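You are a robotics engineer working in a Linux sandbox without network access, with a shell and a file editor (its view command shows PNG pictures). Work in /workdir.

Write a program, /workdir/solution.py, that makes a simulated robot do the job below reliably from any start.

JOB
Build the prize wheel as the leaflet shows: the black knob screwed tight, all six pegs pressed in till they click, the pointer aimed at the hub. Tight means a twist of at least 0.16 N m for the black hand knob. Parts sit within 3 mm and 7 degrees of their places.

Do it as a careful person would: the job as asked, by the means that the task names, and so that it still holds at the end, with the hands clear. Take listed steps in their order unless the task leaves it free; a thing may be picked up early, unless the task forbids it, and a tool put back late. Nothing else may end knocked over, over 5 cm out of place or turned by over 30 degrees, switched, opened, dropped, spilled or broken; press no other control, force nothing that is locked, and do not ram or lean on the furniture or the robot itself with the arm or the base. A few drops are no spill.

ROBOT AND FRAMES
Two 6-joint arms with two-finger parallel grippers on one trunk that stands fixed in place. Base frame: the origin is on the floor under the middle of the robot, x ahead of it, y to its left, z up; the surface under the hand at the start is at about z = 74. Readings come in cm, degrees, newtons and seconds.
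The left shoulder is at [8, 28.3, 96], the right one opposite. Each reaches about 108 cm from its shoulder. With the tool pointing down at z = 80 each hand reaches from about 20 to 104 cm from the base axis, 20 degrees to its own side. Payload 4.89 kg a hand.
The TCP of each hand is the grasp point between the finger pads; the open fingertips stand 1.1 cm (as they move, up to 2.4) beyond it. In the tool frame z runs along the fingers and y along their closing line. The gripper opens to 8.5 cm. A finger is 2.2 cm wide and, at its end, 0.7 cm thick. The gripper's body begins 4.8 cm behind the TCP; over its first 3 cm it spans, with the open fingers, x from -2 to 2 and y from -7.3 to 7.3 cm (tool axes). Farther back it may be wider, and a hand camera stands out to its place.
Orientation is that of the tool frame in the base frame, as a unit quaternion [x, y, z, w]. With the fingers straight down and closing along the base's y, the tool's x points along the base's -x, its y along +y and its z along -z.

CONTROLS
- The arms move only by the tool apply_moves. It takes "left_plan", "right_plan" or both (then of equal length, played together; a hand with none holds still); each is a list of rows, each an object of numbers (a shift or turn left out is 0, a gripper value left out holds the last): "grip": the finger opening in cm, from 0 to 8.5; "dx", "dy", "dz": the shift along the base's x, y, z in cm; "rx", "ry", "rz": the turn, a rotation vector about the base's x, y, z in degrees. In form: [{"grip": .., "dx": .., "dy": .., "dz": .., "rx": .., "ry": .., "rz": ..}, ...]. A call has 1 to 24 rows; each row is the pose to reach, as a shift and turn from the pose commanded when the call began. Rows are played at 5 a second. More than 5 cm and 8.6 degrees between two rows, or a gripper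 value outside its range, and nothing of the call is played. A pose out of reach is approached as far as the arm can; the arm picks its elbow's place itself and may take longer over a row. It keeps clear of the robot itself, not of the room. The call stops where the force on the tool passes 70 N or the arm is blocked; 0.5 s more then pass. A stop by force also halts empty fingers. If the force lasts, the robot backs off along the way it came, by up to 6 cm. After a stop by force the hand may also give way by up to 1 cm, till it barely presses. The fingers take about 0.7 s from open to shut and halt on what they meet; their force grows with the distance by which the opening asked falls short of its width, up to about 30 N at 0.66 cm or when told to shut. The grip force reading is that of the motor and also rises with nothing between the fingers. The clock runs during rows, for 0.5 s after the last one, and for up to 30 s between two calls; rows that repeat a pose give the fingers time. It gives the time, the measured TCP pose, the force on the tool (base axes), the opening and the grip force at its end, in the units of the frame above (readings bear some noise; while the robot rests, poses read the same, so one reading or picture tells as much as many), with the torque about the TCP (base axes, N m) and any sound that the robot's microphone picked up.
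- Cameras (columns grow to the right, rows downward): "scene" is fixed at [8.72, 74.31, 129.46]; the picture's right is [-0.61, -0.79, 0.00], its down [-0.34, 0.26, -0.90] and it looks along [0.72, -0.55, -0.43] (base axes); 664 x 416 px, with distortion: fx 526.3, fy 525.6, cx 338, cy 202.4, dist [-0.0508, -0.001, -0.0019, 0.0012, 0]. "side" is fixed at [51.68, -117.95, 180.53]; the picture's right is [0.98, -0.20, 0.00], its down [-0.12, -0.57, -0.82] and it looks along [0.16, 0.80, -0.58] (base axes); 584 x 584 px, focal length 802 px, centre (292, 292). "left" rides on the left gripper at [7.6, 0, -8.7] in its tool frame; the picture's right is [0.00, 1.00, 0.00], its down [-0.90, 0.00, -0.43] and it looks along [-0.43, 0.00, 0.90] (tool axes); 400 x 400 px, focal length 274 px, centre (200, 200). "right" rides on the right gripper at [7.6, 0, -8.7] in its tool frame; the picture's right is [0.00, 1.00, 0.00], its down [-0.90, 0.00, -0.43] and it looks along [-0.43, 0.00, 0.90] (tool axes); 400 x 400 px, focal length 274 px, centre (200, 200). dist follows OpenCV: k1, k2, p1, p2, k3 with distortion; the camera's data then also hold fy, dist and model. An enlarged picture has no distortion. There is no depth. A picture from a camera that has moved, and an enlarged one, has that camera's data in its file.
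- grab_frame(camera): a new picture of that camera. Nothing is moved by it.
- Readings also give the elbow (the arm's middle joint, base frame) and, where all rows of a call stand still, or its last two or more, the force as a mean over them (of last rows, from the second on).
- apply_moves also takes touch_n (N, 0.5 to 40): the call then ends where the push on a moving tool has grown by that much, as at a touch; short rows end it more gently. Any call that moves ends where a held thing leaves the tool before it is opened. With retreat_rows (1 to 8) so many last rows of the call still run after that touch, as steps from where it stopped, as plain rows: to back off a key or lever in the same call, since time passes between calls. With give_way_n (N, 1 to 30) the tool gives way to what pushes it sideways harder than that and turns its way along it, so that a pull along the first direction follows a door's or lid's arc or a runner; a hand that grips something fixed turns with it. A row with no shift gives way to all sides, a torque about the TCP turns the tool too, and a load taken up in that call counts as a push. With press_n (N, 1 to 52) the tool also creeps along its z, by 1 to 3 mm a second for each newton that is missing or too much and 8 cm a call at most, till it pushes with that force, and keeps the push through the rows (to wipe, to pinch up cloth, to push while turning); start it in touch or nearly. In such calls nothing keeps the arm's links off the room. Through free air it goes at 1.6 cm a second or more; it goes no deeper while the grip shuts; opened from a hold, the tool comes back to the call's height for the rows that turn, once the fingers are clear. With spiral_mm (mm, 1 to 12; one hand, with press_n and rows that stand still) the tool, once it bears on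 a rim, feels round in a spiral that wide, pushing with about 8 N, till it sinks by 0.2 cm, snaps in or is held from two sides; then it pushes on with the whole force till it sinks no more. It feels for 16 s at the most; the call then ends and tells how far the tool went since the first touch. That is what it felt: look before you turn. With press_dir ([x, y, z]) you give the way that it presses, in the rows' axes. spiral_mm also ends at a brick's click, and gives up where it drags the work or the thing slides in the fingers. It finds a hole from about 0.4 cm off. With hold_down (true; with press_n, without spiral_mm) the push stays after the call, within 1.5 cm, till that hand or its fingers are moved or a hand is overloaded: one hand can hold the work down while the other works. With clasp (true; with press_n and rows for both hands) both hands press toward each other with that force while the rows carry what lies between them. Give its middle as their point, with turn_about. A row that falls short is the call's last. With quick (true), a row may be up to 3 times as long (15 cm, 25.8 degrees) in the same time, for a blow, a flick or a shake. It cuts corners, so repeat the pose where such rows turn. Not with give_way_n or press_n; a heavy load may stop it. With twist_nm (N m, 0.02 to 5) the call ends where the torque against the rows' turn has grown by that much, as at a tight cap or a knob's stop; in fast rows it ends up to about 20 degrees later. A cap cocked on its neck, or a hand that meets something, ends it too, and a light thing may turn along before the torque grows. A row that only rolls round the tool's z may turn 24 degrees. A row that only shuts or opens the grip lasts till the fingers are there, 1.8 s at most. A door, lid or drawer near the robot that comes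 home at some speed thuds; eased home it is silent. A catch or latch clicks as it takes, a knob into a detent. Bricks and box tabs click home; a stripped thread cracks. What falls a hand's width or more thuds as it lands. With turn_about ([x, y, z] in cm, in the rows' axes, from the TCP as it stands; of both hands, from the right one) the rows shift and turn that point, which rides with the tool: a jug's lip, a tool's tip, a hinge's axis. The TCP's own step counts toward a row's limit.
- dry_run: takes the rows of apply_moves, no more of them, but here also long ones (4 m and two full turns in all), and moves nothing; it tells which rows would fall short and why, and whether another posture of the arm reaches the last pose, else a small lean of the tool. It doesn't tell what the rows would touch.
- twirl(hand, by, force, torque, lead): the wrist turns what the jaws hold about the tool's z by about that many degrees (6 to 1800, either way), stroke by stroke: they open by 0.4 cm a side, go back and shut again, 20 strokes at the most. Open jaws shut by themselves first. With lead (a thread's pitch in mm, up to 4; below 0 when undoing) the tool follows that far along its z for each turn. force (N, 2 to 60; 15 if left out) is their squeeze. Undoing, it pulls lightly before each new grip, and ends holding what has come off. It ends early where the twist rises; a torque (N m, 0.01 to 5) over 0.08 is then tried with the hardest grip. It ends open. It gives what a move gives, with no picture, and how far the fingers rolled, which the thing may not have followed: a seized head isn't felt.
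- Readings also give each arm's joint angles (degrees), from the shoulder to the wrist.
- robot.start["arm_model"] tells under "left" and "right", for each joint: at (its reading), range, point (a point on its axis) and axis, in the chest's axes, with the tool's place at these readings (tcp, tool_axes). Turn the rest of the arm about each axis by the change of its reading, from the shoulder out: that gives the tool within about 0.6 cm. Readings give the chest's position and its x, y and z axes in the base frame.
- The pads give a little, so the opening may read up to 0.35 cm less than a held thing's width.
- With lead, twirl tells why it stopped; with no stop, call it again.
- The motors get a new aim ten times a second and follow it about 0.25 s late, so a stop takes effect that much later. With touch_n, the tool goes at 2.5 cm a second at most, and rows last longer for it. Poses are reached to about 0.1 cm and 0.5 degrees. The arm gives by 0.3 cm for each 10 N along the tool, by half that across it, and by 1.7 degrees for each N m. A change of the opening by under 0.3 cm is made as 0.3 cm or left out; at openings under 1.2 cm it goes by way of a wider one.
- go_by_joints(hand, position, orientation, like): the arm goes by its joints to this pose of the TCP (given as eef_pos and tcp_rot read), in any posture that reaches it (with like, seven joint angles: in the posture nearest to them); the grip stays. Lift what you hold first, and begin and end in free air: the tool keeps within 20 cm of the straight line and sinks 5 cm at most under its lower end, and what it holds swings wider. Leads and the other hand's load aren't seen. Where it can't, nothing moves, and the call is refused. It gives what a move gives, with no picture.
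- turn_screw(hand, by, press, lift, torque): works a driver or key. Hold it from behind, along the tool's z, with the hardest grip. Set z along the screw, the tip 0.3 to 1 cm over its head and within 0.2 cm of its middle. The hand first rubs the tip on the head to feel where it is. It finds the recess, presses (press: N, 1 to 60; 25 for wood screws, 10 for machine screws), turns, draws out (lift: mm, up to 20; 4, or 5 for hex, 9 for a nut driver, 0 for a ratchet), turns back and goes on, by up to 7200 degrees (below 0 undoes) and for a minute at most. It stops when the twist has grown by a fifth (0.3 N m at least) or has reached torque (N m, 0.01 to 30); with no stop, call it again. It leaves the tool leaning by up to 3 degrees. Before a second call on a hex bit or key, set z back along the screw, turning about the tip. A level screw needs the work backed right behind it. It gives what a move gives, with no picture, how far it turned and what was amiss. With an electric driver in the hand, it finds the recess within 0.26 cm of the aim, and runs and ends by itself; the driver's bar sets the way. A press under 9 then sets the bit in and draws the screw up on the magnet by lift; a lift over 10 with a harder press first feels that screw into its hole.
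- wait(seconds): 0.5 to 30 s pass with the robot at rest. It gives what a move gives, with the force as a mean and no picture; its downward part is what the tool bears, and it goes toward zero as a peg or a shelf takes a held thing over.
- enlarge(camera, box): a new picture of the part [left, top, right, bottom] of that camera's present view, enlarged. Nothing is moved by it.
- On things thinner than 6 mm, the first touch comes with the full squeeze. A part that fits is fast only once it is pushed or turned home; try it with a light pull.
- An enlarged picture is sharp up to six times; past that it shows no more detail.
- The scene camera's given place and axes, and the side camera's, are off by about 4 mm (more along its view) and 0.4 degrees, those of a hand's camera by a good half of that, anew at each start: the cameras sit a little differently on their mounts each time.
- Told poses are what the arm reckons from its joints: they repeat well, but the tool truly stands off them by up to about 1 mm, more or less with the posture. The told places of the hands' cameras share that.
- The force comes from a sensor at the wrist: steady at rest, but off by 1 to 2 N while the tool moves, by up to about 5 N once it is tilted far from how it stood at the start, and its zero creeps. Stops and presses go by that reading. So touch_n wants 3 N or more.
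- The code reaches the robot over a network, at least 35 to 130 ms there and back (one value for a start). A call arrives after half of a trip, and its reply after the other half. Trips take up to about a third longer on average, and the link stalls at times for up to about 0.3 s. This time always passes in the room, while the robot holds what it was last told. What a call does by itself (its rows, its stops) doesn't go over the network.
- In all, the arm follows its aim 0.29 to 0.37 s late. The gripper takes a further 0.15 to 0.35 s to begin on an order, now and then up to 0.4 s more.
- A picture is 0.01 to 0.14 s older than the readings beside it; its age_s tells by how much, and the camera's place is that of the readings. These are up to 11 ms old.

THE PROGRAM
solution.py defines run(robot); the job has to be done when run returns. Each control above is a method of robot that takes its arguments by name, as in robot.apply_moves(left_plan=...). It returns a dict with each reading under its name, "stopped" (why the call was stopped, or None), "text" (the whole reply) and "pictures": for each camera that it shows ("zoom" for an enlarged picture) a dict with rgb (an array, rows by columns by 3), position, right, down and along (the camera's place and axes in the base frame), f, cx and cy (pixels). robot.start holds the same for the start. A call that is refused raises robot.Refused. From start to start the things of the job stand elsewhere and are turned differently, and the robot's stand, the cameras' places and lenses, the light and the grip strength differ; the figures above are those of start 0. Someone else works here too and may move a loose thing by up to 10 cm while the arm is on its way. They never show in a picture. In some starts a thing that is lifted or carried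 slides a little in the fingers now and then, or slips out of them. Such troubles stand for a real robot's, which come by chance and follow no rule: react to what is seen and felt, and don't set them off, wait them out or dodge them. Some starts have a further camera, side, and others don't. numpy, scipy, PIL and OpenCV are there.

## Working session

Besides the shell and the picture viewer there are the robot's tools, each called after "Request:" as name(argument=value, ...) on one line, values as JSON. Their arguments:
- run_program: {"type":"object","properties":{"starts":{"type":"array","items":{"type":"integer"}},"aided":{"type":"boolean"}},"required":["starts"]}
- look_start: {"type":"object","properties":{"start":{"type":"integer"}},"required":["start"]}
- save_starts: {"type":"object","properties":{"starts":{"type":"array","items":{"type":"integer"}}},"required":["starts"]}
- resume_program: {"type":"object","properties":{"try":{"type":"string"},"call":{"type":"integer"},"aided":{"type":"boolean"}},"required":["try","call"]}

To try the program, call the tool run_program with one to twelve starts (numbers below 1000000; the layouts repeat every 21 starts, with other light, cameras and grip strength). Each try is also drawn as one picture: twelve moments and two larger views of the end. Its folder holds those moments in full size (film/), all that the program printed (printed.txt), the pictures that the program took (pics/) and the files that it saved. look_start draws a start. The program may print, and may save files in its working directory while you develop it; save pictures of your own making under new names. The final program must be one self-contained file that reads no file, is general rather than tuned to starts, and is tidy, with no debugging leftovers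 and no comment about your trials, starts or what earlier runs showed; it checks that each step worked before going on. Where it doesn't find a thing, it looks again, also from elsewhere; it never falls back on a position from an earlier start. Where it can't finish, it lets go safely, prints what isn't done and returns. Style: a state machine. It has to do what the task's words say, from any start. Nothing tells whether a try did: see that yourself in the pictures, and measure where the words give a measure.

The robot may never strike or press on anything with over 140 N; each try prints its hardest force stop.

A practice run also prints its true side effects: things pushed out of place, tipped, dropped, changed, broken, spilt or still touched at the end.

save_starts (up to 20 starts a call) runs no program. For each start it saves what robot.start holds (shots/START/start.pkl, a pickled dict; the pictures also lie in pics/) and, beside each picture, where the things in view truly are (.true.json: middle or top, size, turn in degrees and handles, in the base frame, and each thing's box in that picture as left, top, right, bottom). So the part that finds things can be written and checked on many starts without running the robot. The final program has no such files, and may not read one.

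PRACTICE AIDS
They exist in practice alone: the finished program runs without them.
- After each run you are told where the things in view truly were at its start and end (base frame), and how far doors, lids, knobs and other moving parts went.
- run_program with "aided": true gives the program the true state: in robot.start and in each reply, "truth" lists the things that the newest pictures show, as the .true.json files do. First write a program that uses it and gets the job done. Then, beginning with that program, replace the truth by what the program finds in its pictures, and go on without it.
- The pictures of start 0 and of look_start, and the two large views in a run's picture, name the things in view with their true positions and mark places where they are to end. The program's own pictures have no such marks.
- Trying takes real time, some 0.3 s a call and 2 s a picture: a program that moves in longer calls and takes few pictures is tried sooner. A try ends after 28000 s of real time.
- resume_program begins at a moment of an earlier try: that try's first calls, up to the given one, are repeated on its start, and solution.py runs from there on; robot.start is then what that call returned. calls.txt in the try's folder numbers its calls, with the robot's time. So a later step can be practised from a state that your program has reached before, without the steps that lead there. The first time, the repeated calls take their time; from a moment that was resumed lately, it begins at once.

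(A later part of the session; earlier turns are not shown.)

```bash
cd /workdir && cat src/6_bench.py; ls runs/039_start90 runs/039_start91; cat runs/039_start90/printed.txt; cat runs/039_start91/printed.txt
```

```text
# ---------------------------------------------------------------------------- what stands where

FAR_EDGE = 104.0            # no hand reaches beyond this
SHARP = 20.0                # pixels for each cm; with fewer, a peg can't be told from the wheel's lettering
NO_OBSTACLES = np.zeros((0, 4))


@dataclass(eq=False)
class Step:
    kind: Kind
    offset: np.ndarray      # the seat, from the wheel for a peg and from the base otherwise
    hover: float            # from this high over the seat the camera sees past the part
    marks: list = None      # outlines at the seat, in its frame


@dataclass(eq=False)
class Sighting:
    kind: Kind
    pose: np.ndarray
    score: float

    @property
    def middle(self):
        return apply(self.pose, self.kind.waist)

    @property
    def sure(self):
        return self.score > 0.72 or self.kind is WHEEL

    def near(self, other, distance):
        return norm((self.middle - other.middle)[:2]) < distance

    def same(self, other):
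        """Whether two sightings can only be of one part; the kit has several of none but the pegs."""
        return self.kind is other.kind and (self.kind is not PEG or self.near(other, 1.2))


def leaflet():
    """The steps in their order."""
    def under(kind, depth):
        return [([piece - (0, 0, depth) for piece in pieces], colour) for pieces, colour in kind.marks]
    holes = [frame(HOLE_RING * direction(a) + (0, 0, WHEEL_FACE - WHEEL_SEAT)) for a in range(0, 360, 60)]
    return [Step(DISC, frame((0, 0, BASE_TOP)), 7.0),
            Step(WHEEL, frame((0, 0, WHEEL_SEAT)), 7.0),
            Step(WASHER, frame((0, 0, HUB_TOP)), 4.0),
            Step(KNOB, frame((0, 0, KNOB_SEAT)), 4.5, under(WASHER, KNOB_SEAT - HUB_TOP)),
            *(Step(PEG, hole, 4.0, PEG_HOLE) for hole in holes),
            Step(POST, frame((SOCKET, 0, BASE_TOP)), 6.2, POST_HOLE),
            Step(POINTER, frame((SOCKET, 0, POST_SHOULDER)), 6.0, under(POST, POST_SHOULDER - BASE_TOP))]


class Bench:
    """The base with what is built on it, and the loose parts as they were last seen."""

    def __init__(self):
        self.base, self.wheel = None, None
        self.todo, self.built, self.loose = leaflet(), [], []
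        self.mistaken = []                  # sightings that did not stand a closer look
        self.trays = NO_OBSTACLES           # the edges of trays round the chosen part, if it lies on the table

    def seat(self, step):
        return (self.wheel if step.kind is PEG else self.base) @ step.offset

    def fixtures(self):
        return pillars([(BASE, self.base)] + [(step.kind, self.seat(step)) for step in self.built])

    def obstacles(self, but=None):
        loose = pillars((part.kind, part.pose) for part in self.loose if part is not but and part.sure)
        return np.vstack([self.fixtures(), loose, self.trays])

    def around(self, part):
        """The obstacles round a loose part; what it rests on is none."""
        obstacles = self.obstacles(but=part)
        return obstacles[obstacles[:, 3] > part.kind.lowest(part.pose) + 0.2]

    def workable(self, arms, shift):
        """Whether the hands could do all steps that are left if the base were shifted."""
        things = [(BASE, frame(shift) @ self.base)]
        for step in self.built + self.todo:
            seat = frame(shift) @ self.seat(step)
            if step in self.todo and not placeable(arms, step.kind, seat, pillars(things)):
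                return False
            things.append((step.kind, seat))
        return True

    def way_into_reach(self, arms):
        """The shortest clear shift of the base that brings it well into reach; None if there is none."""
        base = pillars([(BASE, self.base)])
        others = np.vstack([pillars((part.kind, part.pose) for part in self.loose if part.sure), self.trays])
        others = others[(norm(others[:, None, :2] - base[:, :2], axis=2) > base[:, 2]).all(axis=1)]

        def cost(shift):
            room = norm(others[:, None, :2] - base[:, :2] - shift[:2], axis=2) - others[:, 2:3] - base[:, 2]
            return norm(shift) + 10 * max(0.5 - room.min(initial=1.0), 0)
        for shift in sorted((length * direction(a) for length in range(3, 14) for a in range(90, 271, 15)), key=cost):
            if self.workable(arms, shift) and self.workable(arms, shift * (1 - 2 / norm(shift))):
                return shift
        return None

    def sightings(self, kind):
        return [part for part in self.loose if part.kind is kind]

    def complete(self):
        """Whether the base and a part for each step have been seen well."""
        return self.base is not None and all(any(part.sure for part in self.sightings(step.kind)) for step in self.todo)

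    def rounds(self):
        """The loose parts that look the same from all sides."""
        return [part for part in self.loose if not part.kind.period and not part.kind.lying(part.pose)]

    def yardstick(self, arm):
        """The round part that is best for calibrating an arm's camera: sure, within easy reach and large."""
        def rank(part):
            return not part.sure, max(norm(part.middle - arm.shoulder), 78) - 20 * part.score - part.kind.radius
        return min(self.rounds(), key=rank)

    def forget(self, part):
        self.loose = [old for old in self.loose if old is not part]

    def note(self, part):
        """Enters a sure sighting in place of the others of that part."""
        self.loose = [old for old in self.loose if not old.same(part)] + [part]

    def enter(self, step, done):
        """Counts a step as done, or as still to do."""
        if step.kind is WHEEL:
            self.wheel = self.seat(step)
        if done:
            self.built.append(self.todo.pop(self.todo.index(step)))
        else:
            self.todo.insert(0, self.built.pop())

    def hide(self, view, *kinds):
        """Marks in a view where the fitted parts of some kinds stand."""
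        for step in self.built:
            if step.kind in kinds:
                view.hide(step.kind.solid, self.seat(step))

    def attitudes(self, kind, view, mask):
        """The ways in which a part can rest on what a patch lies on: the table, the wheel, the base or its tray."""
        carriers = [top for carrier, pose, top in ((WHEEL, self.wheel, WHEEL_FACE), (BASE, self.base, BASE_TOP))
                    if pose is not None and sample(view.cover(carrier.solid, pose), centroid(mask)) > 0.5]
        on_table = share_round(view, mask, cloth) > 0.5 and WHEEL_FACE not in carriers
        level = 0.0 if on_table else carriers[0] if carriers else kind.tray
        upright = frame((0, 0, level)) if level == kind.tray > 0 else kind.resting(frame(), level)
        return [upright] + [kind.resting(frame(pitch=tilt), level) for tilt, _ in kind.fallen]

    def can_be(self, part, view):
        """Whether a sighting is within reach and is not a fitted part, a known mistake, a wheel's hub or its lettering."""
        others = [Sighting(step.kind, self.seat(step), 1.0) for step in self.built] + self.mistaken
        wheels = [wheel.pose for wheel in self.sightings(WHEEL)] + [self.wheel] * (self.wheel is not None)
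        from_hub = min((norm((part.middle - wheel[:3, 3])[:2]) for wheel in wheels), default=math.inf)
        hub = part.kind in (PEG, POST) and from_hub < 2.5
        lettering = part.kind is PEG and from_hub < 7 and view.scale(part.middle) < SHARP
        known = any(other.kind is part.kind and other.near(part, 1.2) for other in others)
        return part.middle[0] < FAR_EDGE and not (hub or lettering or known)

    def spot(self, kind, view):
        """The loose parts of a kind that a view may show, the likeliest first; a patch can give several."""
        self.hide(view, kind)
        if kind is WHEEL:
            found = spot_wheel(view, 0.0)
        else:
            guesses = [(mask, pose) for mask in blobs(view, kind.blob) for pose in self.attitudes(kind, view, mask)]
            found = [match for match in (match_patch(kind, view, *guess) for guess in guesses) if match[1] > 0.55]
        parts = [Sighting(kind, pose, score - 0.08 * kind.lying(pose)) for pose, score in found]
        return sorted((part for part in parts if self.can_be(part, view)), key=lambda part: -part.score)

    def scan(self, view):
        """Notes the loose parts in a view, and forgets those that are no longer there."""
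        if self.base is None:
            self.spot_base(view)
        for kind in dict.fromkeys(step.kind for step in self.todo):
            for old in self.sightings(kind):
                if view.shows(apply(old.pose, kind.points)).all() and filled(kind, view, old.pose) < 0.1:
                    self.forget(old)
            found = self.spot(kind, view)
            for new in found:
                rivals = [old for old in self.sightings(kind) if old.near(new, kind.radius + 0.8)]
                if not any(old.score >= new.score and (old in found or old.near(new, 1.5)) for old in rivals):
                    self.loose = [old for old in self.loose if old not in rivals] + [new]

    def spot_base(self, view):
        """Finds the base anew in a view; tells whether it is there."""
        found = spot_axle(view) if self.wheel is None else spot_wheel(view, WHEEL_SEAT)
        for pose, _ in found:
            if self.wheel is not None:
                self.wheel = pose
            self.base = turn_to_nose(view, pose)
        return bool(found)

    def track(self, views, whole):
        """Corrects the poses of wheel and base, and the base's turn if the views show the whole; tells whether they fit."""
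        wheel = self.wheel
        if wheel is not None:
            wheel, quality = refine(WHEEL.marks[:1], views, wheel, 0.8, turn=0)
            if quality < 0.5:
                return False
            wheel = turn_to_sectors(views[0], wheel)
            for view, step in itertools.product(views, self.built):
                view.hide(step.kind.solid, wheel if step.kind is WHEEL else self.seat(step))
        guesses = [self.base, turn_to_nose(views[0], self.base)] if whole else [self.base]
        base, quality = best_fit(refine(BASE.marks, views, guess, 0.8, turn=30 * whole) for guess in guesses)
        if quality > 0.6:
            self.base, self.wheel = base, wheel
        return quality > 0.6


runs/039_start90:
calls.txt
f0020_001_white_99.jpg
f0022_002_white_96.jpg
f0024_003_white_96.jpg
f0026_004_white_96.jpg
f0028_005_white_96.jpg
f0030_006_white_96.jpg
f0032_007_white_96.jpg
f0035_008_white_62.jpg
f0037_009_white_96.jpg
f0039_010_white_96.jpg
f0041_011_white_96.jpg
f0043_012_white_96.jpg
f0045_013_white_96.jpg
f0047_014_white_96.jpg
f0049_015_off_cloth_99.jpg
f0049_016_off_cloth_99.jpg
f0056_017_white_88.jpg
f0068_018_off_cloth_99.jpg
f0068_019_off_cloth_99.jpg
f0075_020_white_89.jpg
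f0081_021_off_cloth_99.jpg
f0088_022_off_cloth_99.jpg
f0088_023_off_cloth_99.jpg
f0095_024_painted_95.jpg
f0101_025_off_cloth_99.jpg
f0103_026_off_cloth_99.jpg
f0110_027_painted_97.jpg
f0110_028_off_cloth_99.jpg
f0110_029_off_cloth_99.jpg
f0118_030_brass_94.jpg
f0130_031_painted_82.jpg
f0130_032_off_cloth_99.jpg
f0130_033_off_cloth_99.jpg
f0144_034_painted_89.jpg
f0144_035_off_cloth_99.jpg
f0144_036_off_cloth_99.jpg
f0158_037_brass_39.jpg
f0168_038_painted_95.jpg
f0168_039_off_cloth_93.jpg
f0168_040_off_cloth_93.jpg
f0180_041_brass_70.jpg
f0186_042_painted_98.jpg
f0186_043_off_cloth_99.jpg
f0197_044_painted_99.jpg
f0197_045_off_cloth_99.jpg
f0197_046_off_cloth_99.jpg
f0204_047_black_95.jpg
f0216_048_painted_98.jpg
f0216_049_off_cloth_99.jpg
f0216_050_off_cloth_99.jpg
f0230_051_black_98.jpg
f0253_052_glossy_black_62.jpg
f0274_053_black_99.jpg
f0280_054_brass_99.jpg
f0357_055_painted_98.jpg
f0357_056_off_cloth_99.jpg
f0357_057_off_cloth_99.jpg
f0363_058_white_90.jpg
f0370_059_dark_99.jpg
f0377_060_painted_97.jpg
f0377_061_off_cloth_99.jpg
f0377_062_off_cloth_99.jpg
f0385_063_white_99.jpg
f0397_064_painted_87.jpg
f0397_065_off_cloth_99.jpg
f0397_066_off_cloth_99.jpg
f0412_067_white_74.jpg
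f0420_068_dark_99.jpg
f0432_069_painted_98.jpg
f0432_070_off_cloth_99.jpg
f0432_071_off_cloth_99.jpg
f0438_072_white_94.jpg
f0445_073_dark_99.jpg
f0452_074_painted_98.jpg
f0452_075_off_cloth_99.jpg
f0452_076_off_cloth_99.jpg
f0460_077_white_99.jpg
f0467_078_dark_99.jpg
f0474_079_painted_93.jpg
f0474_080_off_cloth_99.jpg
f0474_081_off_cloth_99.jpg
f0483_082_white_98.jpg
f0490_083_dark_99.jpg
f0497_084_painted_99.jpg
f0497_085_off_cloth_99.jpg
f0497_086_off_cloth_99.jpg
f0505_087_white_99.jpg
f0512_088_dark_99.jpg
f0519_089_painted_84.jpg
f0519_090_off_cloth_99.jpg
f0519_091_off_cloth_99.jpg
f0525_092_beech_97.jpg
f0537_093_painted_91.jpg
f0537_094_off_cloth_99.jpg
f0537_095_off_cloth_99.jpg
f0581_096_painted_97.jpg
f0581_097_off_cloth_99.jpg
f0581_098_off_cloth_99.jpg
f0604_099_beech_97.jpg
f0618_100_painted_87.jpg
f0618_101_off_cloth_99.jpg
f0618_102_off_cloth_99.jpg
f0657_103_painted_83.jpg
f0657_104_off_cloth_99.jpg
f0657_105_off_cloth_99.jpg
f0696_106_painted_82.jpg
f0696_107_off_cloth_99.jpg
f0696_108_off_cloth_99.jpg
film
film.png
log.txt
pics
printed.txt
solution.py
v0003.pkl
v0006.pkl
v0009.pkl
v0011.pkl
v0013.pkl
v0016.pkl
v0018.pkl
v0020.pkl
v0022.pkl
v0024.pkl
v0026.pkl
v0028.pkl
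v0030.pkl
v0032.pkl
v0035.pkl
v0037.pkl
v0039.pkl
v0041.pkl
v0043.pkl
v0045.pkl
v0047.pkl
v0049.pkl
v0051.pkl
v0053.pkl
v0054.pkl
v0056.pkl
v0066.pkl
v0068.pkl
v0070.pkl
v0072.pkl
v0073.pkl
v0075.pkl
v0081.pkl
v0088.pkl
v0090.pkl
v0092.pkl
v0093.pkl
v0095.pkl
v0101.pkl
v0103.pkl
v0110.pkl
v0114.pkl
v0116.pkl
v0118.pkl
v0128.pkl
v0130.pkl
v0132.pkl
v0133.pkl
v0134.pkl
v0135.pkl
v0137.pkl
v0139.pkl
v0142.pkl
v0144.pkl
v0146.pkl
v0147.pkl
v0148.pkl
v0149.pkl
v0154.pkl
v0156.pkl
v0158.pkl
v0166.pkl
v0168.pkl
v0170.pkl
v0171.pkl
v0172.pkl
v0173.pkl
v0175.pkl
v0177.pkl
v0180.pkl
v0186.pkl
v0197.pkl
v0199.pkl
v0201.pkl
v0202.pkl
v0204.pkl
v0214.pkl
v0216.pkl
v0218.pkl
v0219.pkl
v0220.pkl
v0221.pkl
v0223.pkl
v0225.pkl
v0226.pkl
v0228.pkl
v0230.pkl
v0244.pkl
v0246.pkl
v0247.pkl
v0250.pkl
v0253.pkl
v0268.pkl
v0270.pkl
v0271.pkl
v0274.pkl
v0280.pkl
v0357.pkl
v0359.pkl
v0361.pkl
v0363.pkl
v0370.pkl
v0377.pkl
v0381.pkl
v0383.pkl
v0385.pkl
v0395.pkl
v0397.pkl
v0399.pkl
v0400.pkl
v0401.pkl
v0402.pkl
v0407.pkl
v0409.pkl
v0410.pkl
v0412.pkl
v0420.pkl
v0432.pkl
v0434.pkl
v0436.pkl
v0438.pkl
v0445.pkl
v0452.pkl
v0456.pkl
v0458.pkl
v0460.pkl
v0467.pkl
v0474.pkl
v0479.pkl
v0481.pkl
v0483.pkl
v0490.pkl
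v0497.pkl
v0501.pkl
v0503.pkl
v0505.pkl
v0512.pkl
v0519.pkl
v0521.pkl
v0523.pkl
v0525.pkl
v0535.pkl
v0537.pkl
v0539.pkl
v0540.pkl
v0541.pkl
v0542.pkl
v0544.pkl
v0546.pkl
v0547.pkl
v0551.pkl
v0554.pkl
v0557.pkl
v0559.pkl
v0561.pkl
v0564.pkl
v0566.pkl
v0569.pkl
v0571.pkl
v0573.pkl
v0576.pkl
v0579.pkl
v0581.pkl
v0583.pkl
v0584.pkl
v0585.pkl
v0586.pkl
v0590.pkl
v0593.pkl
v0595.pkl
v0597.pkl
v0598.pkl
v0601.pkl
v0604.pkl
v0616.pkl
v0618.pkl
v0620.pkl
v0621.pkl
v0622.pkl
v0623.pkl
v0627.pkl
v0630.pkl
v0633.pkl
v0635.pkl
v0637.pkl
v0640.pkl
v0642.pkl
v0645.pkl
v0647.pkl
v0649.pkl
v0652.pkl
v0655.pkl
v0657.pkl
v0659.pkl
v0660.pkl
v0661.pkl
v0662.pkl
v0666.pkl
v0669.pkl
v0672.pkl
v0674.pkl
v0676.pkl
v0679.pkl
v0681.pkl
v0684.pkl
v0686.pkl
v0688.pkl
v0691.pkl
v0694.pkl
v0696.pkl
v0698.pkl
v0699.pkl
v0700.pkl
v0701.pkl
v0706.pkl
v0709.pkl
v0712.pkl
v0714.pkl
v0716.pkl
v0719.pkl
v0721.pkl
v0724.pkl
v0726.pkl
v0728.pkl
v0731.pkl

runs/039_start91:
calls.txt
f0008_001_white_99.jpg
f0010_002_white_97.jpg
f0012_003_white_97.jpg
f0014_004_white_97.jpg
f0016_005_white_97.jpg
f0018_006_white_97.jpg
f0020_007_white_97.jpg
f0023_008_white_94.jpg
f0025_009_white_95.jpg
f0027_010_white_95.jpg
f0029_011_white_95.jpg
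f0031_012_white_95.jpg
f0033_013_white_95.jpg
f0035_014_white_95.jpg
f0037_015_off_cloth_31.jpg
f0037_016_off_cloth_39.jpg
f0040_017_off_cloth_99.jpg
f0040_018_off_cloth_99.jpg
f0047_019_white_96.jpg
f0059_020_off_cloth_99.jpg
f0059_021_off_cloth_99.jpg
f0066_022_white_93.jpg
f0072_023_off_cloth_99.jpg
f0079_024_off_cloth_99.jpg
f0079_025_off_cloth_99.jpg
f0086_026_painted_95.jpg
f0093_027_off_cloth_99.jpg
f0095_028_off_cloth_99.jpg
f0102_029_painted_99.jpg
f0102_030_off_cloth_99.jpg
f0102_031_off_cloth_99.jpg
f0110_032_brass_95.jpg
f0122_033_painted_99.jpg
f0122_034_off_cloth_99.jpg
f0122_035_off_cloth_99.jpg
f0139_036_painted_99.jpg
f0139_037_off_cloth_99.jpg
f0139_038_off_cloth_99.jpg
f0222_039_painted_99.jpg
f0222_040_off_cloth_99.jpg
f0222_041_off_cloth_99.jpg
f0307_042_painted_98.jpg
f0307_043_off_cloth_99.jpg
f0307_044_off_cloth_99.jpg
f0322_045_brass_62.jpg
f0329_046_painted_99.jpg
f0329_047_off_cloth_99.jpg
f0329_048_off_cloth_99.jpg
f0390_049_painted_98.jpg
f0390_050_off_cloth_99.jpg
f0390_051_off_cloth_99.jpg
f0405_052_brass_61.jpg
film
film.png
log.txt
pics
printed.txt
solution.py
v0003.pkl
v0006.pkl
v0008.pkl
v0010.pkl
v0012.pkl
v0014.pkl
v0016.pkl
v0018.pkl
v0020.pkl
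v0023.pkl
v0025.pkl
v0027.pkl
v0029.pkl
v0031.pkl
v0033.pkl
v0035.pkl
v0037.pkl
v0038.pkl
v0040.pkl
v0042.pkl
v0044.pkl
v0045.pkl
v0047.pkl
v0057.pkl
v0059.pkl
v0061.pkl
v0063.pkl
v0064.pkl
v0066.pkl
v0072.pkl
v0079.pkl
v0081.pkl
v0083.pkl
v0084.pkl
v0086.pkl
v0093.pkl
v0095.pkl
v0102.pkl
v0106.pkl
v0108.pkl
v0110.pkl
v0120.pkl
v0122.pkl
v0124.pkl
v0125.pkl
v0126.pkl
v0127.pkl
v0129.pkl
v0131.pkl
v0137.pkl
v0139.pkl
v0141.pkl
v0142.pkl
v0143.pkl
v0144.pkl
v0146.pkl
v0148.pkl
v0149.pkl
v0152.pkl
v0154.pkl
v0156.pkl
v0157.pkl
v0159.pkl
v0161.pkl
v0162.pkl
v0164.pkl
v0166.pkl
v0167.pkl
v0169.pkl
v0172.pkl
v0175.pkl
v0177.pkl
v0179.pkl
v0182.pkl
v0184.pkl
v0186.pkl
v0188.pkl
v0189.pkl
v0192.pkl
v0195.pkl
v0198.pkl
v0200.pkl
v0202.pkl
v0205.pkl
v0207.pkl
v0210.pkl
v0212.pkl
v0214.pkl
v0217.pkl
v0220.pkl
v0222.pkl
v0224.pkl
v0225.pkl
v0226.pkl
v0227.pkl
v0229.pkl
v0231.pkl
v0232.pkl
v0236.pkl
v0238.pkl
v0240.pkl
v0241.pkl
v0243.pkl
v0245.pkl
v0246.pkl
v0248.pkl
v0250.pkl
v0251.pkl
v0253.pkl
v0256.pkl
v0259.pkl
v0261.pkl
v0263.pkl
v0266.pkl
v0268.pkl
v0270.pkl
v0272.pkl
v0273.pkl
v0277.pkl
v0280.pkl
v0283.pkl
v0285.pkl
v0287.pkl
v0290.pkl
v0292.pkl
v0295.pkl
v0297.pkl
v0299.pkl
v0302.pkl
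v0305.pkl
v0307.pkl
v0309.pkl
v0310.pkl
v0311.pkl
v0312.pkl
v0314.pkl
v0316.pkl
v0319.pkl
v0322.pkl
v0327.pkl
v0329.pkl
v0331.pkl
v0332.pkl
v0333.pkl
v0334.pkl
v0336.pkl
v0338.pkl
v0339.pkl
v0343.pkl
v0345.pkl
v0347.pkl
v0348.pkl
v0350.pkl
v0352.pkl
v0353.pkl
v0355.pkl
v0357.pkl
v0358.pkl
v0360.pkl
v0363.pkl
v0366.pkl
v0368.pkl
v0370.pkl
v0373.pkl
v0375.pkl
v0378.pkl
v0380.pkl
v0382.pkl
v0385.pkl
v0388.pkl
v0390.pkl
v0392.pkl
v0393.pkl
v0394.pkl
v0395.pkl
v0397.pkl
v0399.pkl
v0402.pkl
v0405.pkl
#62 DROP disc at [63.58  7.91]
#63 aim: the disc slipped out of the fingers
#124 DROP washer at [80.76  3.89]
#125 aim: the washer slipped out of the fingers
#139 drag: the washer was hemmed in
#163 aim: the washer slipped out of the fingers
#210 DROP knob at [ 65.13 -10.78]
#211 aim: the knob slipped out of the fingers
#391 DROP peg at [ 71.21 -26.73]
#392 aim: the peg slipped out of the fingers
#531 DROP post at [ 83.59 -15.89]
#532 aim: the post slipped out of the fingers
#576 find: the post is nowhere to be seen
#612 set_down: the post slipped out of the fingers
#652 find: the post is nowhere to be seen
#691 find: the post is nowhere to be seen
#731 find: the post is nowhere to be seen
#732 not done: post, pointer
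#53 DROP disc at [79.37  8.51]
#54 aim: the disc slipped out of the fingers
#116 DROP washer at [ 84.77 -13.5 ]
#117 aim: the washer slipped out of the fingers
#134 drag: the washer was hemmed in
#217 find: the washer is nowhere to be seen
#302 find: the washer is nowhere to be seen
#324 pick: the right arm was stopped on its way
#385 find: the washer is nowhere to be seen
#407 pick: the right arm was stopped on its way
#408 not done: washer, knob, peg, peg, peg, peg, peg, peg, post, pointer
```

```bash
cd /workdir && sed -n '/#53[0-9]/,$p' runs/039_start90/log.txt | head -70; sed -n 595,618p runs/039_start90/calls.txt | cut -c1-260
```

```text
   #530 t1096 r  [83.54 -16.33 15.27 y-0.1 l-0.0] F[-0.2  0.5 -0.8] T[-0.05, -0.05, 0.01] o2.00  
   #531 t1098 r  [83.63 -15.93 15.27 y-0.1 l-0.0] F[-0.5  0.3 -0.1] T[-0.04, -0.08, 0.01] o3.97  
DROP post at [ 83.59 -15.89]
   #532 t1099 r  [83.63 -15.93 15.26 y-0.1 l-0.0] F[-0.4  0.5 -0.2] T[-0.06, -0.08, 0.01] o0.00  
aim: the post slipped out of the fingers
== recover post  cpu 92
   #533 t1100 r {'touch_n': 7} [83.63 -15.93 15.27 y-0.1 l-0.0] F[-0.2  0.4 -0.1] T[-0.05, -0.06, 0.01] o0.00  
   #534 t1102 r  [83.62 -15.93 22.95 y9.3 l-0.2] F[ 0.   0.4 -0.3] T[-0.05, -0.01, 0.01] o8.53  
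   #536 t1104 r  [79.35 6.05 21.86 y24.4 l5.0] F[ 0.   0.1 -0.4] T[-0.01, -0.04, 0.01] o8.53  
      fit v537 painted q0.92 [-0.    0.03  0.    0.   -0.   -0.  ]
        -> [80.37 9.24 2.80 y-73.3 t0.0]
      fit v537 off_cloth q1.00 [-0.    0.03  0.   -0.   -0.   -0.02]
        -> [80.33 9.21 0.00 y-70.9 t0.0]
      fit v537 off_cloth q1.00 [-0.    0.03  0.   -0.   -0.    1.12]
        -> [80.33 9.21 0.00 y-70.9 t0.0]
   #538 t1108 r  [80.49 7.88 18.67 y96.3 l5.1] F[-0.4  0.7  0.2] T[-0.1, -0.06, -0.01] o8.53  
== choose post  cpu 93
== find post  cpu 93
   #543 t1112 r  [87.84 -20.85 15.71 y76.4 l0.1] F[-0.2  0.8 -0.4] T[-0.12, -0.04, 0.01] o8.53  
   #545 t1114 r  [81.02 -19.22 15.74 y76.4 l0.1] F[-0.1  0.2 -0.4] T[-0.02, -0.04, 0.01] o8.53  
      measure v544 post 3 guesses -> [83.99 -19.09 1.55 y33.9 t0.0] q0.45
   chose [83.52 -18.37 3.05 y-60.0 t90.0] 0.81 of []
== find post  cpu 95
   #548 t1120 r  [52.51 -39.82 23.64 y-2.8 l-0.2] F[-0.1  0.4 -0.4] T[-0.04, -0.02, 0.0] o8.53  
   #549 t1123 r  [43.98 -46.01 25.96 y-26.6 l0.0] F[ 0.1  0.6 -0.5] T[-0.08, 0.01, 0.01] o8.53  
   #550 t1126 l  [75.00 35.97 22.92 y6.4 l0.2] F[-0.2 -1.4  0.4] T[0.2, -0.06, -0.04] o8.53  
   #552 t1129 l  [43.97 45.96 26.01 y26.3 l0.0] F[ 0.2 -0.7 -0.1] T[0.11, 0.0, -0.02] o8.53  
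   #553 t1133 r  [76.02 -17.99 22.92 y8.4 l-0.2] F[-0.3  0.3  0.1] T[-0.04, -0.06, 0.02] o8.53  
   #555 t1138 r  [44.06 -46.03 25.98 y-26.3 l-0.1] F[-0.2  0.9 -0.3] T[-0.12, -0.04, 0.01] o8.53  
   #556 t1142 l  [77.90 7.96 22.95 y-15.6 l0.2] F[-0.3 -0.8  0.2] T[0.13, -0.06, -0.04] o8.53  
   #558 t1147 l  [87.99 45.01 22.93 y11.7 l0.1] F[-0.6 -1.5  0.4] T[0.22, -0.11, -0.04] o8.53  
   #560 t1150 l  [88.01 14.96 22.98 y-9.2 l-0.0] F[-0.2  0.   0. ] T[0.01, -0.04, -0.02] o8.53  
   #562 t1155 l  [44.02 45.91 26.02 y26.3 l0.1] F[ 0.  -0.9 -0.1] T[0.15, -0.01, -0.04] o8.53  
   #563 t1160 r  [88.00 -15.03 22.95 y9.3 l-0.1] F[-0.3  0.4 -0.4] T[-0.05, -0.06, 0.01] o8.53  
   #565 t1162 r  [61.98 -15.09 22.95 y13.2 l0.1] F[ 0.3  0.7 -0.3] T[-0.08, 0.01, 0.03] o8.53  
   #567 t1167 r  [43.94 -45.97 26.00 y-26.7 l0.1] F[0.3 0.9 0.1] T[-0.12, 0.03, 0.0] o8.53  
   #568 t1170 l  [62.02 14.97 22.96 y-13.3 l-0.0] F[-0.6 -1.1  0.4] T[0.18, -0.12, -0.02] o8.53  
   #570 t1174 l  [62.03 44.98 22.98 y16.9 l0.3] F[-0.2 -0.9  1. ] T[0.16, -0.05, -0.02] o8.53  
   #572 t1177 l  [74.95 62.00 22.93 y26.8 l0.0] F[-0.7 -0.5  0.5] T[0.08, -0.14, -0.03] o8.53  
   #574 t1180 l  [44.00 46.00 25.98 y26.8 l0.1] F[-0.6 -1.   0.3] T[0.14, -0.1, -0.05] o8.53  
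   #575 t1183 r  [75.01 -42.02 22.94 y-11.3 l-0.0] F[-0.3  0.4 -0.3] T[-0.06, -0.05, 0.0] o8.53  
find: the post is nowhere to be seen
== recover post  cpu 97
   #577 t1184 r {'touch_n': 7} [75.00 -42.00 22.95 y-11.2 l0.1] F[-0.1  0.7 -0.2] T[-0.1, -0.03, 0.01] o8.53  
   #578 t1185 r  [75.00 -42.00 22.94 y-11.2 l0.1] F[ 0.   0.7 -0.2] T[-0.1, -0.02, 0.0] o8.53  
   #580 t1189 r  [79.36 6.11 21.91 y24.4 l4.8] F[-0.3  0.  -0.5] T[0.0, -0.06, 0.01] o8.53  
      fit v581 painted q0.98 [-0.   -0.02  0.    0.   -0.   -0.  ]
        -> [80.37 9.22 2.80 y-73.3 t0.0]
      fit v581 off_cloth q1.00 [-0.01 -0.02  0.   -0.   -0.    0.03]
        -> [80.32 9.19 0.00 y-70.9 t0.0]
      fit v581 off_cloth q1.00 [-0.01 -0.02  0.   -0.   -0.    1.14]
        -> [80.32 9.19 0.00 y-70.9 t0.0]
   #582 t1191 r  [79.19 8.66 18.75 y25.9 l4.7] F[-0.2  0.2 -0.3] T[-0.01, -0.02, 0.01] o8.53  
== choose post  cpu 99
== find post  cpu 99
   #587 t1197 r  [49.87 -36.88 24.75 y-17.9 l1.1] F[-0.2  0.4 -0.5] T[-0.05, -0.04, 0.01] o8.53  
   #588 t1199 r  [43.96 -45.97 25.95 y-26.5 l-0.1] F[-0.2  1.   0.1] T[-0.13, -0.05, 0.01] o8.53  
   #589 t1202 l  [74.99 36.02 23.02 y6.0 l0.1] F[-0.7  0.1 -0.1] T[-0.01, -0.11, -0.02] o8.53  
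   #591 t1205 l  [44.05 45.96 26.01 y26.6 l0.3] F[-0.5 -0.6  0.2] T[0.1, -0.11, -0.03] o8.53  
   #592 t1209 r  [76.00 -17.99 23.02 y8.4 l-0.4] F[-0.2 -0.2  0. ] T[0.03, -0.03, 0.0] o8.53  
   #594 t1211 r  [84.89 -23.41 15.73 y6.3 l-0.0] F[-0.2  0.6 -0.5] T[-0.09, -0.05, 0.01] o8.53  
   #596 t1213 r  [84.11 -16.45 15.78 y6.3 l-0.0] F[-0.4  0.3 -0.2] T[-0.03, -0.08, 0.01] o8.53  
      measure v595 post 2 guesses -> [83.41 -18.43 3.24 y-63.7 t73.5] q1.00
   chose [83.41 -18.43 3.24 y-63.7 t73.5] 1.00 of ['83,-18,3.2:1.00']
== plan post  cpu 101
   #599 t1219 r  [43.96 -46.02 25.99 y-26.7 l-0.2] F[ 0.   0.4 -0.3] T[-0.06, 0.0, 0.01] o8.53  
   #600 t1224 l  [63.99 5.02 23.02 y-21.1 l-0.1] F[ 0.2 -0.9  0.1] T[0.12, 0.01, -0.03] o8.53  
   grasp right [83.91 -19.42 4.77 y41.3 l0.0] 6.4 False [66.72 1.45 1.09 y-123.7 t73.5]
== pick post  cpu 102
   #602 t1230 l  [44.03 46.01 26.04 y26.6 l0.4] F[-0.6 -0.6 -0.5] T[0.13, -0.11, -0.04] o8.53  
595 1209.2 s grab_frame
596 1211.3 s apply_moves
597 1211.4 s enlarge
598 1212.9 s apply_moves
599 1213.0 s enlarge
600 1214.2 s grab_frame
601 1219.2 s apply_moves
602 1223.9 s apply_moves
603 1224.0 s grab_frame
604 1229.8 s apply_moves
605 1234.2 s apply_moves
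606 1234.2 s enlarge
607 1236.5 s apply_moves
608 1237.8 s apply_moves
609 1240.1 s apply_moves
610 1242.2 s apply_moves
611 1244.3 s apply_moves
612 1249.1 s apply_moves
613 1251.2 s apply_moves
614 1253.6 s apply_moves
615 1258.3 s apply_moves
616 1259.2 s apply_moves
617 1261.9 s apply_moves
618 1262.0 s grab_frame
```

View /workdir/runs/039_start90/film.png

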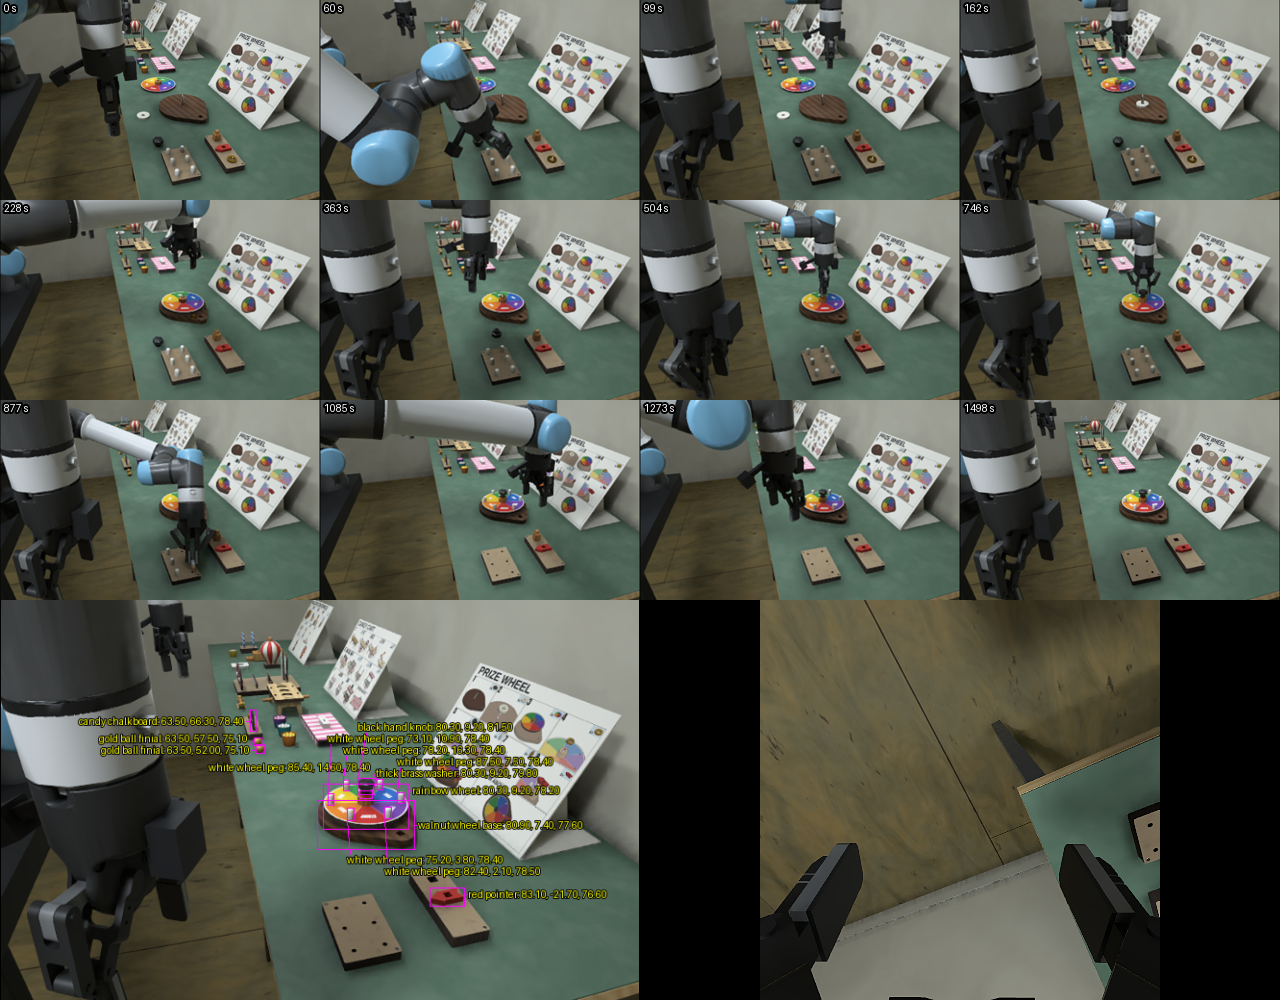

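```bash
cd /workdir && cat src/3_vision.py
```

```text
# ---------------------------------------------------------------------------- seeing

def table_colour(rgb):
    """The table's colour in a picture taken over it: that of the greenest large area."""
    soft = cv2.blur(rgb.astype(np.float32), (5, 5)).reshape(-1, 3)
    greenness = np.log((soft[:, 1] + 4) / (soft[:, 0] + 4))
    return np.median(soft[np.abs(greenness - np.percentile(greenness, 85)) < 0.08], axis=0)


class View:
    """A hand camera's picture, split into hue and lightness, with the poses of camera and tool."""

    def __init__(self, picture, colour, tool, mount):
        self.tool, self.eye = tool, tool @ mount
        self.focal, self.centre = picture['f'], np.array([picture['cx'], picture['cy']])
        soft = (cv2.GaussianBlur(picture['rgb'].astype(np.float32), (0, 0), 1.0) + 4) / (np.float32(colour) + 4)
        self.channels = cv2.split(soft)
        self.red = np.log(soft[..., 0] / soft[..., 1])
        self.blue = np.log(soft[..., 2] / soft[..., 1])
        self.light = np.log(soft.max(axis=2))
        self.hidden = np.zeros(self.light.shape, np.uint8)
        self.table_scale = self.scale(self.onto(np.array(self.light.shape[::-1]) / 2, 0))
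        self.maps = {}

    def map(self, colour):
        if colour not in self.maps:
            self.maps[colour] = np.float32(colour(self))
        return self.maps[colour]

    def pixels(self, in_camera):
        return in_camera[..., :2] / np.maximum(in_camera[..., 2:], 0.5) * self.focal + self.centre

    def project(self, points):
        return self.pixels(apply(inv(self.eye), points))

    def onto(self, pixel, z):
        """The point at height z that a pixel shows."""
        ray = self.eye[:3, :3] @ np.r_[(pixel - self.centre) / self.focal, 1.0]
        return self.eye[:3, 3] + ray * (z - self.eye[2, 3]) / min(ray[2], -1e-3)

    def scale(self, point):
        """Pixels for each cm at a point."""
        return self.focal / max(apply(inv(self.eye), point)[2], 1.0)

    def cover(self, pieces, pose):
        """The pixels that a body covers."""
        mask = np.zeros_like(self.hidden)
        for piece in pieces:
            hull = cv2.convexHull(np.float32(self.project(apply(pose, piece))))
            cv2.fillConvexPoly(mask, np.int32(np.round((hull - 0.5) * 16)), 1, shift=4)
        return mask

    def hide(self, pieces, pose):
        self.hidden |= cv2.dilate(self.cover(pieces, pose), np.ones((7, 7), np.uint8))

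    def shows(self, points):
        px = self.project(points)
        return ((px > 2) & (px < np.array(self.light.shape[::-1]) - 2)).all(axis=-1) & (sample(self.hidden, px) < 0.1)

    def at(self, colour, points):
        return sample(self.map(colour), self.project(points))

    def floor_plan(self, z, cell=0.4, span=36.0):
        """A grid of points at height z round what the camera looks at; x runs down the rows."""
        middle = self.onto(np.array(self.light.shape[::-1]) / 2, z)
        steps = np.arange(-span, span, cell)
        x, y = np.meshgrid(middle[0] + steps, middle[1] + steps, indexing='ij')
        return np.stack([x, y, np.full_like(x, z)], axis=-1)


def sample(image, px):
    px = np.asarray(px, np.float32)
    if px.size == 0:
        return np.zeros(px.shape[:-1])
    grid = px.reshape(len(px) if px.ndim > 1 else 1, -1, 2) - 0.5
    values = cv2.remap(np.float32(image), grid, None, cv2.INTER_LINEAR, borderMode=cv2.BORDER_REPLICATE)
    return values.reshape(px.shape[:-1])


@dataclass
class Trace:
    """Points of a body's outline and where a picture shows the edge at each of them."""
    view: View
    points: np.ndarray
    edges: np.ndarray
    normals: np.ndarray
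    weights: np.ndarray

    def gaps(self, in_camera):
        return ((self.view.pixels(apply(in_camera, self.points)) - self.edges) * self.normals).sum(axis=1)


def outline(view, pieces, in_camera, spacing=4.0):
    """Points along a body's visible silhouette, with their pixels and outward normals."""
    points, normals = [], []
    for piece in pieces:
        px = view.pixels(apply(in_camera, piece))
        start = cv2.convexHull(np.float32(px), returnPoints=False).ravel()
        end = np.roll(start, -1)
        side = px[end] - px[start]
        length = norm(side, axis=1) + 1e-9
        way = np.r_[0, np.cumsum(length)]
        count = int(np.clip(way[-1] / spacing, 12, 300))
        along = (np.arange(count) + 0.5) * way[-1] / count
        i = np.searchsorted(way, along) - 1
        share = ((along - way[i]) / length[i])[:, None]
        points.append(piece[start[i]] * (1 - share) + piece[end[i]] * share)
        normals.append(np.c_[side[i, 1], -side[i, 0]] / length[i, None])
    points, normals = np.vstack(points), np.vstack(normals)
    px = view.pixels(apply(in_camera, points))
    pose = view.eye @ in_camera
    keep = view.shows(apply(pose, points)) & (sample(view.cover(pieces, pose), px + 2 * normals) < 0.3)
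    return points[keep], px[keep], normals[keep]


def falls(image, px, normals, reach):
    """How much an image drops outward, at each whole pixel up to reach across an outline."""
    profile = sample(image, px[:, None] + np.arange(-reach - 3, reach + 4.0)[:, None] * normals[:, None])
    return sum(k * profile[:, i:i + 2 * reach + 1] for i, k in enumerate((0.25, 0.4, 0.35, 0, -0.35, -0.4, -0.25)))


def trace(view, pieces, colour, in_camera, reach):
    """Seeks, up to reach pixels across the outline, where the colour ends; with no colour, any edge."""
    points, px, normals = outline(view, pieces, in_camera)
    if colour:
        fall = falls(view.map(colour), px, normals, reach)
    else:
        contrast = norm([falls(channel, px, normals, reach) for channel in view.channels], axis=0)
        fall = 1.5 * contrast / np.exp(sample(view.light, px))[:, None]
    rows = np.arange(len(px))
    best = np.argmax(fall * (1 - 0.3 * np.linspace(-1, 1, 2 * reach + 1) ** 2), axis=1)
    peak = np.clip(best, 1, 2 * reach - 1)
    before, at, after = fall[rows, peak - 1], fall[rows, peak], fall[rows, peak + 1]
    offset = peak - reach + np.clip(0.5 * (before - after) / np.minimum(before - 2 * at + after, -1e-6), -1, 1)
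    return Trace(view, points, px + offset[:, None] * normals, normals, ramp(fall[rows, best], 0.08, 0.35))


def solve(traces, place, values, spread, softness=1.0):
    """The values that lay the outlines on their edges; place(values, view) is the body's pose in a camera."""
    def residuals(v):
        return np.concatenate([t.gaps(place(v, t.view)) * t.weights for t in traces] + [v / spread])
    return least_squares(residuals, values, loss='cauchy', f_scale=softness, x_scale=np.minimum(spread, 1), max_nfev=15).x


def fit(marks, views, place, spread, reach=12, values=None):
    """Fits outlines by colour from coarse to fine, then by contrast, which is sharper.

    Returns the values and the share of the outline that lies where its colour ends.
    """
    def traces(px, by_colour=True):
        return [trace(v, pieces, by_colour and colour, place(values, v), px) for v in views for pieces, colour in marks]
    spread = np.array(spread, float)
    values = np.zeros(len(spread)) if values is None else values
    for px in (reach, max(reach * 2 // 3, 5), max(reach // 3, 5)):
        values = solve(traces(px), place, values, spread, max(2.0, px / 4))
    for px in (4, 2):
        values = solve(traces(px, by_colour=False), place, values, spread)
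    hits = np.concatenate([(np.abs(t.gaps(place(values, t.view))) < 3.5) * t.weights for t in traces(5)])
    return values, hits.sum() / max(len(hits), 20)


def best_fit(fits):
    """The best of some (pose, quality) pairs."""
    return max(fits, key=lambda pair: pair[1])


def refine(marks, views, pose, slack=0.3, rise=0.0, tilt=0.0, turn=30.0):
    """Corrects a pose that is off by up to slack; it may also rise, tilt and turn by about as much as given."""
    def moved(v):
        return frame(pose[:3, 3]) @ nudge(v[:3], v[3:]) @ posed((0, 0, 0), pose[:3, :3])
    reach = int(np.clip(slack * max(v.scale(pose[:3, 3]) for v in views), 4, 45))
    spread = np.maximum([5, 5, rise, tilt, tilt, turn], 1e-4)
    values, quality = fit(marks, views, lambda v, view: inv(view.eye) @ moved(v), spread, reach)
    return moved(values), quality


def triangulate(kind, views, pose):
    """A part's place in two views and how well it fits, given a pose that is right as far as the first one tells."""
    marks = kind.marks_in(pose)
    pieces, colour = marks[0]
    ray = apply(pose, np.vstack(pieces)).mean(axis=0) - views[0].eye[:3, 3]
    evidence = (views[1].map(kind.blob or colour) - 0.4) * (1 - views[1].hidden)
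    poses = [frame(ray / ray[2] * dz) @ pose for dz in np.arange(-2.4, 4.1, 0.2)]
    pose = max(poses, key=lambda p: (evidence * views[1].cover(pieces, p)).sum() / views[1].scale(p[:3, 3]) ** 2)
    for slack in (0.08 * kind.radius + 0.3, 0.2):
        pose, quality = refine(marks, views, pose, slack, rise=1.0, turn=kind.turn_spread(pose))
    return pose, quality


def measure(kind, views, guesses):
    """The best of some guesses at a part's pose, corrected by two views, and how well it fits."""
    for guess in [pose for pose in guesses if kind.lying(pose)]:
        guesses = guesses + [turned(guess, 180, apply(guess, np.vstack(kind.marks_in(guess)[0][0])).mean(axis=0))]
    fits = [triangulate(kind, views, guess) for guess in guesses]
    pose, quality = max(fits, key=lambda pair: pair[1] - kind.oddness(pair[0]))
    if quality < 0.85:
        tilted, better = refine(kind.marks_in(pose), views, pose, 0.08 * kind.radius + 0.3, 1.0, 5.0, kind.turn_spread(pose))
        if better > quality + 0.12:
            return tilted, better
    error = kind.off_level(pose)
    if abs(error) < (0.5 if kind.lying(pose) else 0.25):
        pose = refine(kind.marks_in(pose), views, raised(pose, error), 0.2, turn=kind.turn_spread(pose))[0]
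    return pose, quality


def filled(kind, view, pose):
    """How much of a part's place has its colour in a view."""
    pieces, colour = kind.marks_in(pose)[0]
    cover = view.cover(pieces, pose)
    return (view.map(kind.blob or colour) * cover).sum() / cover.sum() if cover.any() else 1.0


def fit_mount(kind, views, pose):
    """The camera's pose on its hand and a resting part's pose that agree with all views, and how well they do."""
    mount = inv(views[0].tool) @ views[0].eye
    spread = np.array([5, 5, 5, 0.5, 0.5, 1.0, 1, 1, 1])

    def place(v, view):
        return inv(view.tool @ mount @ nudge(v[3:6], v[6:])) @ frame(v[:3]) @ pose

    def origin_in(view):
        cover = view.cover(kind.marks[0][0], pose)
        shifts = [centroid(mask) - centroid(cover) for mask in blobs(view, kind.blob) if mask.sum() > 0.3 * cover.sum()]
        return view.project(pose[:3, 3]) + min(shifts, key=norm, default=0)
    origins = [(view, origin_in(view)) for view in views]

    def residuals(v):
        return np.concatenate([(view.pixels(place(v, view)[:3, 3]) - px) / 4 for view, px in origins] + [v / spread])
    values, quality = fit(kind.marks, views, place, spread, 18, least_squares(residuals, np.zeros(9), loss='soft_l1').x)
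    return mount @ nudge(values[3:6], values[6:]), frame(values[:3]) @ pose, quality


def blobs(view, colour):
    """The solid patches of a colour, as masks; small holes count with them, and thin lines and letters don't count."""
    mask = (view.map(colour) > 0.45) & (view.hidden == 0)
    holes = ndimage.binary_fill_holes(ndimage.binary_dilation(mask)) & ~ndimage.binary_dilation(mask)
    mask |= ndimage.binary_dilation(holes & (patch_sizes(holes) < 6 * view.table_scale ** 2), iterations=2)
    brush = cv2.getStructuringElement(cv2.MORPH_ELLIPSE, (2 * max(int(0.25 * view.table_scale), 2) + 1,) * 2)
    labels, count = ndimage.label(cv2.morphologyEx(np.uint8(mask), cv2.MORPH_OPEN, brush))
    sizes = np.bincount(labels.ravel())
    return [np.uint8(labels == i) for i in range(1, count + 1) if sizes[i] >= 20]


def centroid(mask):
    m = cv2.moments(mask, binaryImage=True)
    return np.array([m['m10'], m['m01']]) / max(m['m00'], 1) + 0.5


def share_round(view, mask, colour):
    """How much of what lies round a patch has a colour."""
    gap = int(2 + 0.08 * math.sqrt(mask.sum()))
    distance = cv2.distanceTransform(1 - mask, cv2.DIST_L2, 3)
    ring = (distance > gap) & (distance < 2.5 * gap) & (view.hidden == 0)
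    return (view.map(colour)[ring] > 0.3).sum() / max(ring.sum(), 1)


def overlay(view, mask, pieces, pose):
    """Slides a body at its height onto a patch. Returns its pose and how well the two cover each other."""
    z = apply(pose, np.vstack(pieces))[:, 2].mean()
    target = view.onto(centroid(mask), z)
    pose = frame((*(target - pose[:3, 3])[:2], 0)) @ pose
    pose = frame(target - view.onto(centroid(view.cover(pieces, pose)), z)) @ pose
    cover = view.cover(pieces, pose) & (1 - view.hidden)
    return pose, (cover & mask).sum() / max((cover | mask).sum(), 1)


def match_patch(kind, view, mask, pose):
    """Slides and turns a small part at its height till it best explains a patch. Returns its pose and how well it does."""
    pieces = kind.solid if kind is KNOB else kind.marks_in(pose)[0][0]
    period = 360 if kind.lying(pose) else kind.period
    pose, score = overlay(view, mask, pieces, pose)
    if score > 0.3 and period:
        pose, score = best_fit(overlay(view, mask, pieces, frame(yaw=a) @ pose) for a in range(0, period, 10))
    return pose, score * view.shows(apply(pose, np.vstack(pieces))).mean()


def sector_maps(view):
    return [tint(view, red, blue, 0.22, 0.28) for red, blue in SECTOR_HUES]


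def spot_wheel(view, z):
    """The wheel with its underside at height z, by the order of its colours round the hub."""
    grid = view.floor_plan(z + 1.0)
    px, seen = view.project(grid), view.shows(grid)
    phases = sum(sample(hue, px) * np.exp(-1j * math.radians(30 + 60 * k)) for k, hue in enumerate(sector_maps(view)))
    steps = np.arange(-21, 22) * 0.4
    offsets = steps[:, None] + 1j * steps[None, :]
    kernel = np.exp(1j * np.angle(offsets)) * (np.abs(offsets) > 2.5) * (np.abs(offsets) < 8.3)
    match = signal.fftconvolve(phases * seen, kernel[::-1, ::-1], mode='same') / np.abs(kernel).sum()
    best = np.unravel_index(np.abs(match).argmax(), match.shape)
    if abs(match[best]) < 0.28:
        return []
    return [(frame((*grid[best][:2], z), math.degrees(np.angle(match[best]))), abs(match[best]))]


def turn_to_sectors(view, wheel):
    """The wheel's pose turned to where its sectors have their colours; as it was if too little of it shows."""
    angles = np.arange(0, 360, 0.5)
    rings = wheel[:3, 3] + np.array([[r * direction(a) + (0, 0, 1) for r in np.arange(3.5, 8.4, 0.5)] for a in angles])
    seen = view.shows(rings)
    if seen.mean() < 0.3:
        return wheel
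    shares = [(sample(hue, view.project(rings)) * seen).sum(axis=1) for hue in sector_maps(view)]
    match = sum(np.roll(share, -120 * k - i) for k, share in enumerate(shares) for i in range(120))
    return frame(wheel[:3, 3], angles[ndimage.gaussian_filter1d(match, 3, mode='wrap').argmax()] - 0.25)


def spot_axle(view):
    """The bare base's axle, as the middle of a round of walnut with the table about it."""
    grid = view.floor_plan(BASE_TOP)
    wood, green = (np.float32(view.at(colour, grid) * view.shows(grid)) for colour in (walnut, cloth))
    steps = np.arange(-30, 31) * 0.4
    radii = np.hypot(steps[:, None], steps[None, :])
    inside, border = (np.float32(mask) / mask.sum() for mask in (radii < 9.8, (radii > 10.2) & (radii < 12)))
    match = cv2.filter2D(wood - green, -1, inside) * np.sqrt(np.maximum(cv2.filter2D(green, -1, border), 0))
    best = np.unravel_index(match.argmax(), match.shape)
    return [(frame((*grid[best][:2], 0)), match[best])] if match[best] > 0.35 else []


def turn_to_nose(view, axle):
    """The base's pose about an axle, turned to where the most walnut stands out."""
    nose = [(x, y, BASE_TOP) for x in np.arange(10.3, 13.4, 0.3) for y in np.linspace(-1, 1, 9) * (14.2 - x) * 0.85]
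    poses = [frame((*axle[:2, 3], 0), yaw) for yaw in range(0, 360, 4)]
    points = np.array([apply(pose, nose) for pose in poses])
    wood = view.at(walnut, points) * (1 - view.at(birch, points)) - view.at(cloth, points)
    return poses[(wood * view.shows(points)).mean(axis=1).argmax()]


def tray_edges(view):
    """The trays' edges in a view, as rows of (x, y, radius, top)."""
    grid = view.floor_plan(PARTS_TRAY, cell=0.3, span=15.0)
    tray = ndimage.binary_opening((view.at(birch, grid) > 0.4) & view.shows(grid), np.ones((3, 3)))
    edge = grid[tray & ~ndimage.binary_erosion(tray)]
    return np.c_[edge[:, :2], np.full(len(edge), 0.25), edge[:, 2]]


def free_spots(view, radius):
    """Places with bare table that far all round, the roomiest and nearest first."""
    grid = view.floor_plan(0.0)
    free = (view.at(cloth, grid) > 0.2) & view.shows(grid)
    room = 0.4 * ndimage.distance_transform_edt(np.pad(ndimage.binary_closing(free), 1))[1:-1, 1:-1]
    points, room = grid[room > radius][:, :2], room[room > radius]
    spots = []
    for point in points[np.argsort(0.2 * (points[:, 0] + np.abs(points[:, 1])) - np.minimum(room, radius + 2))]:
        if all(norm(point - spot) > 5 for spot in spots):
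            spots.append(point)
    return spots
```

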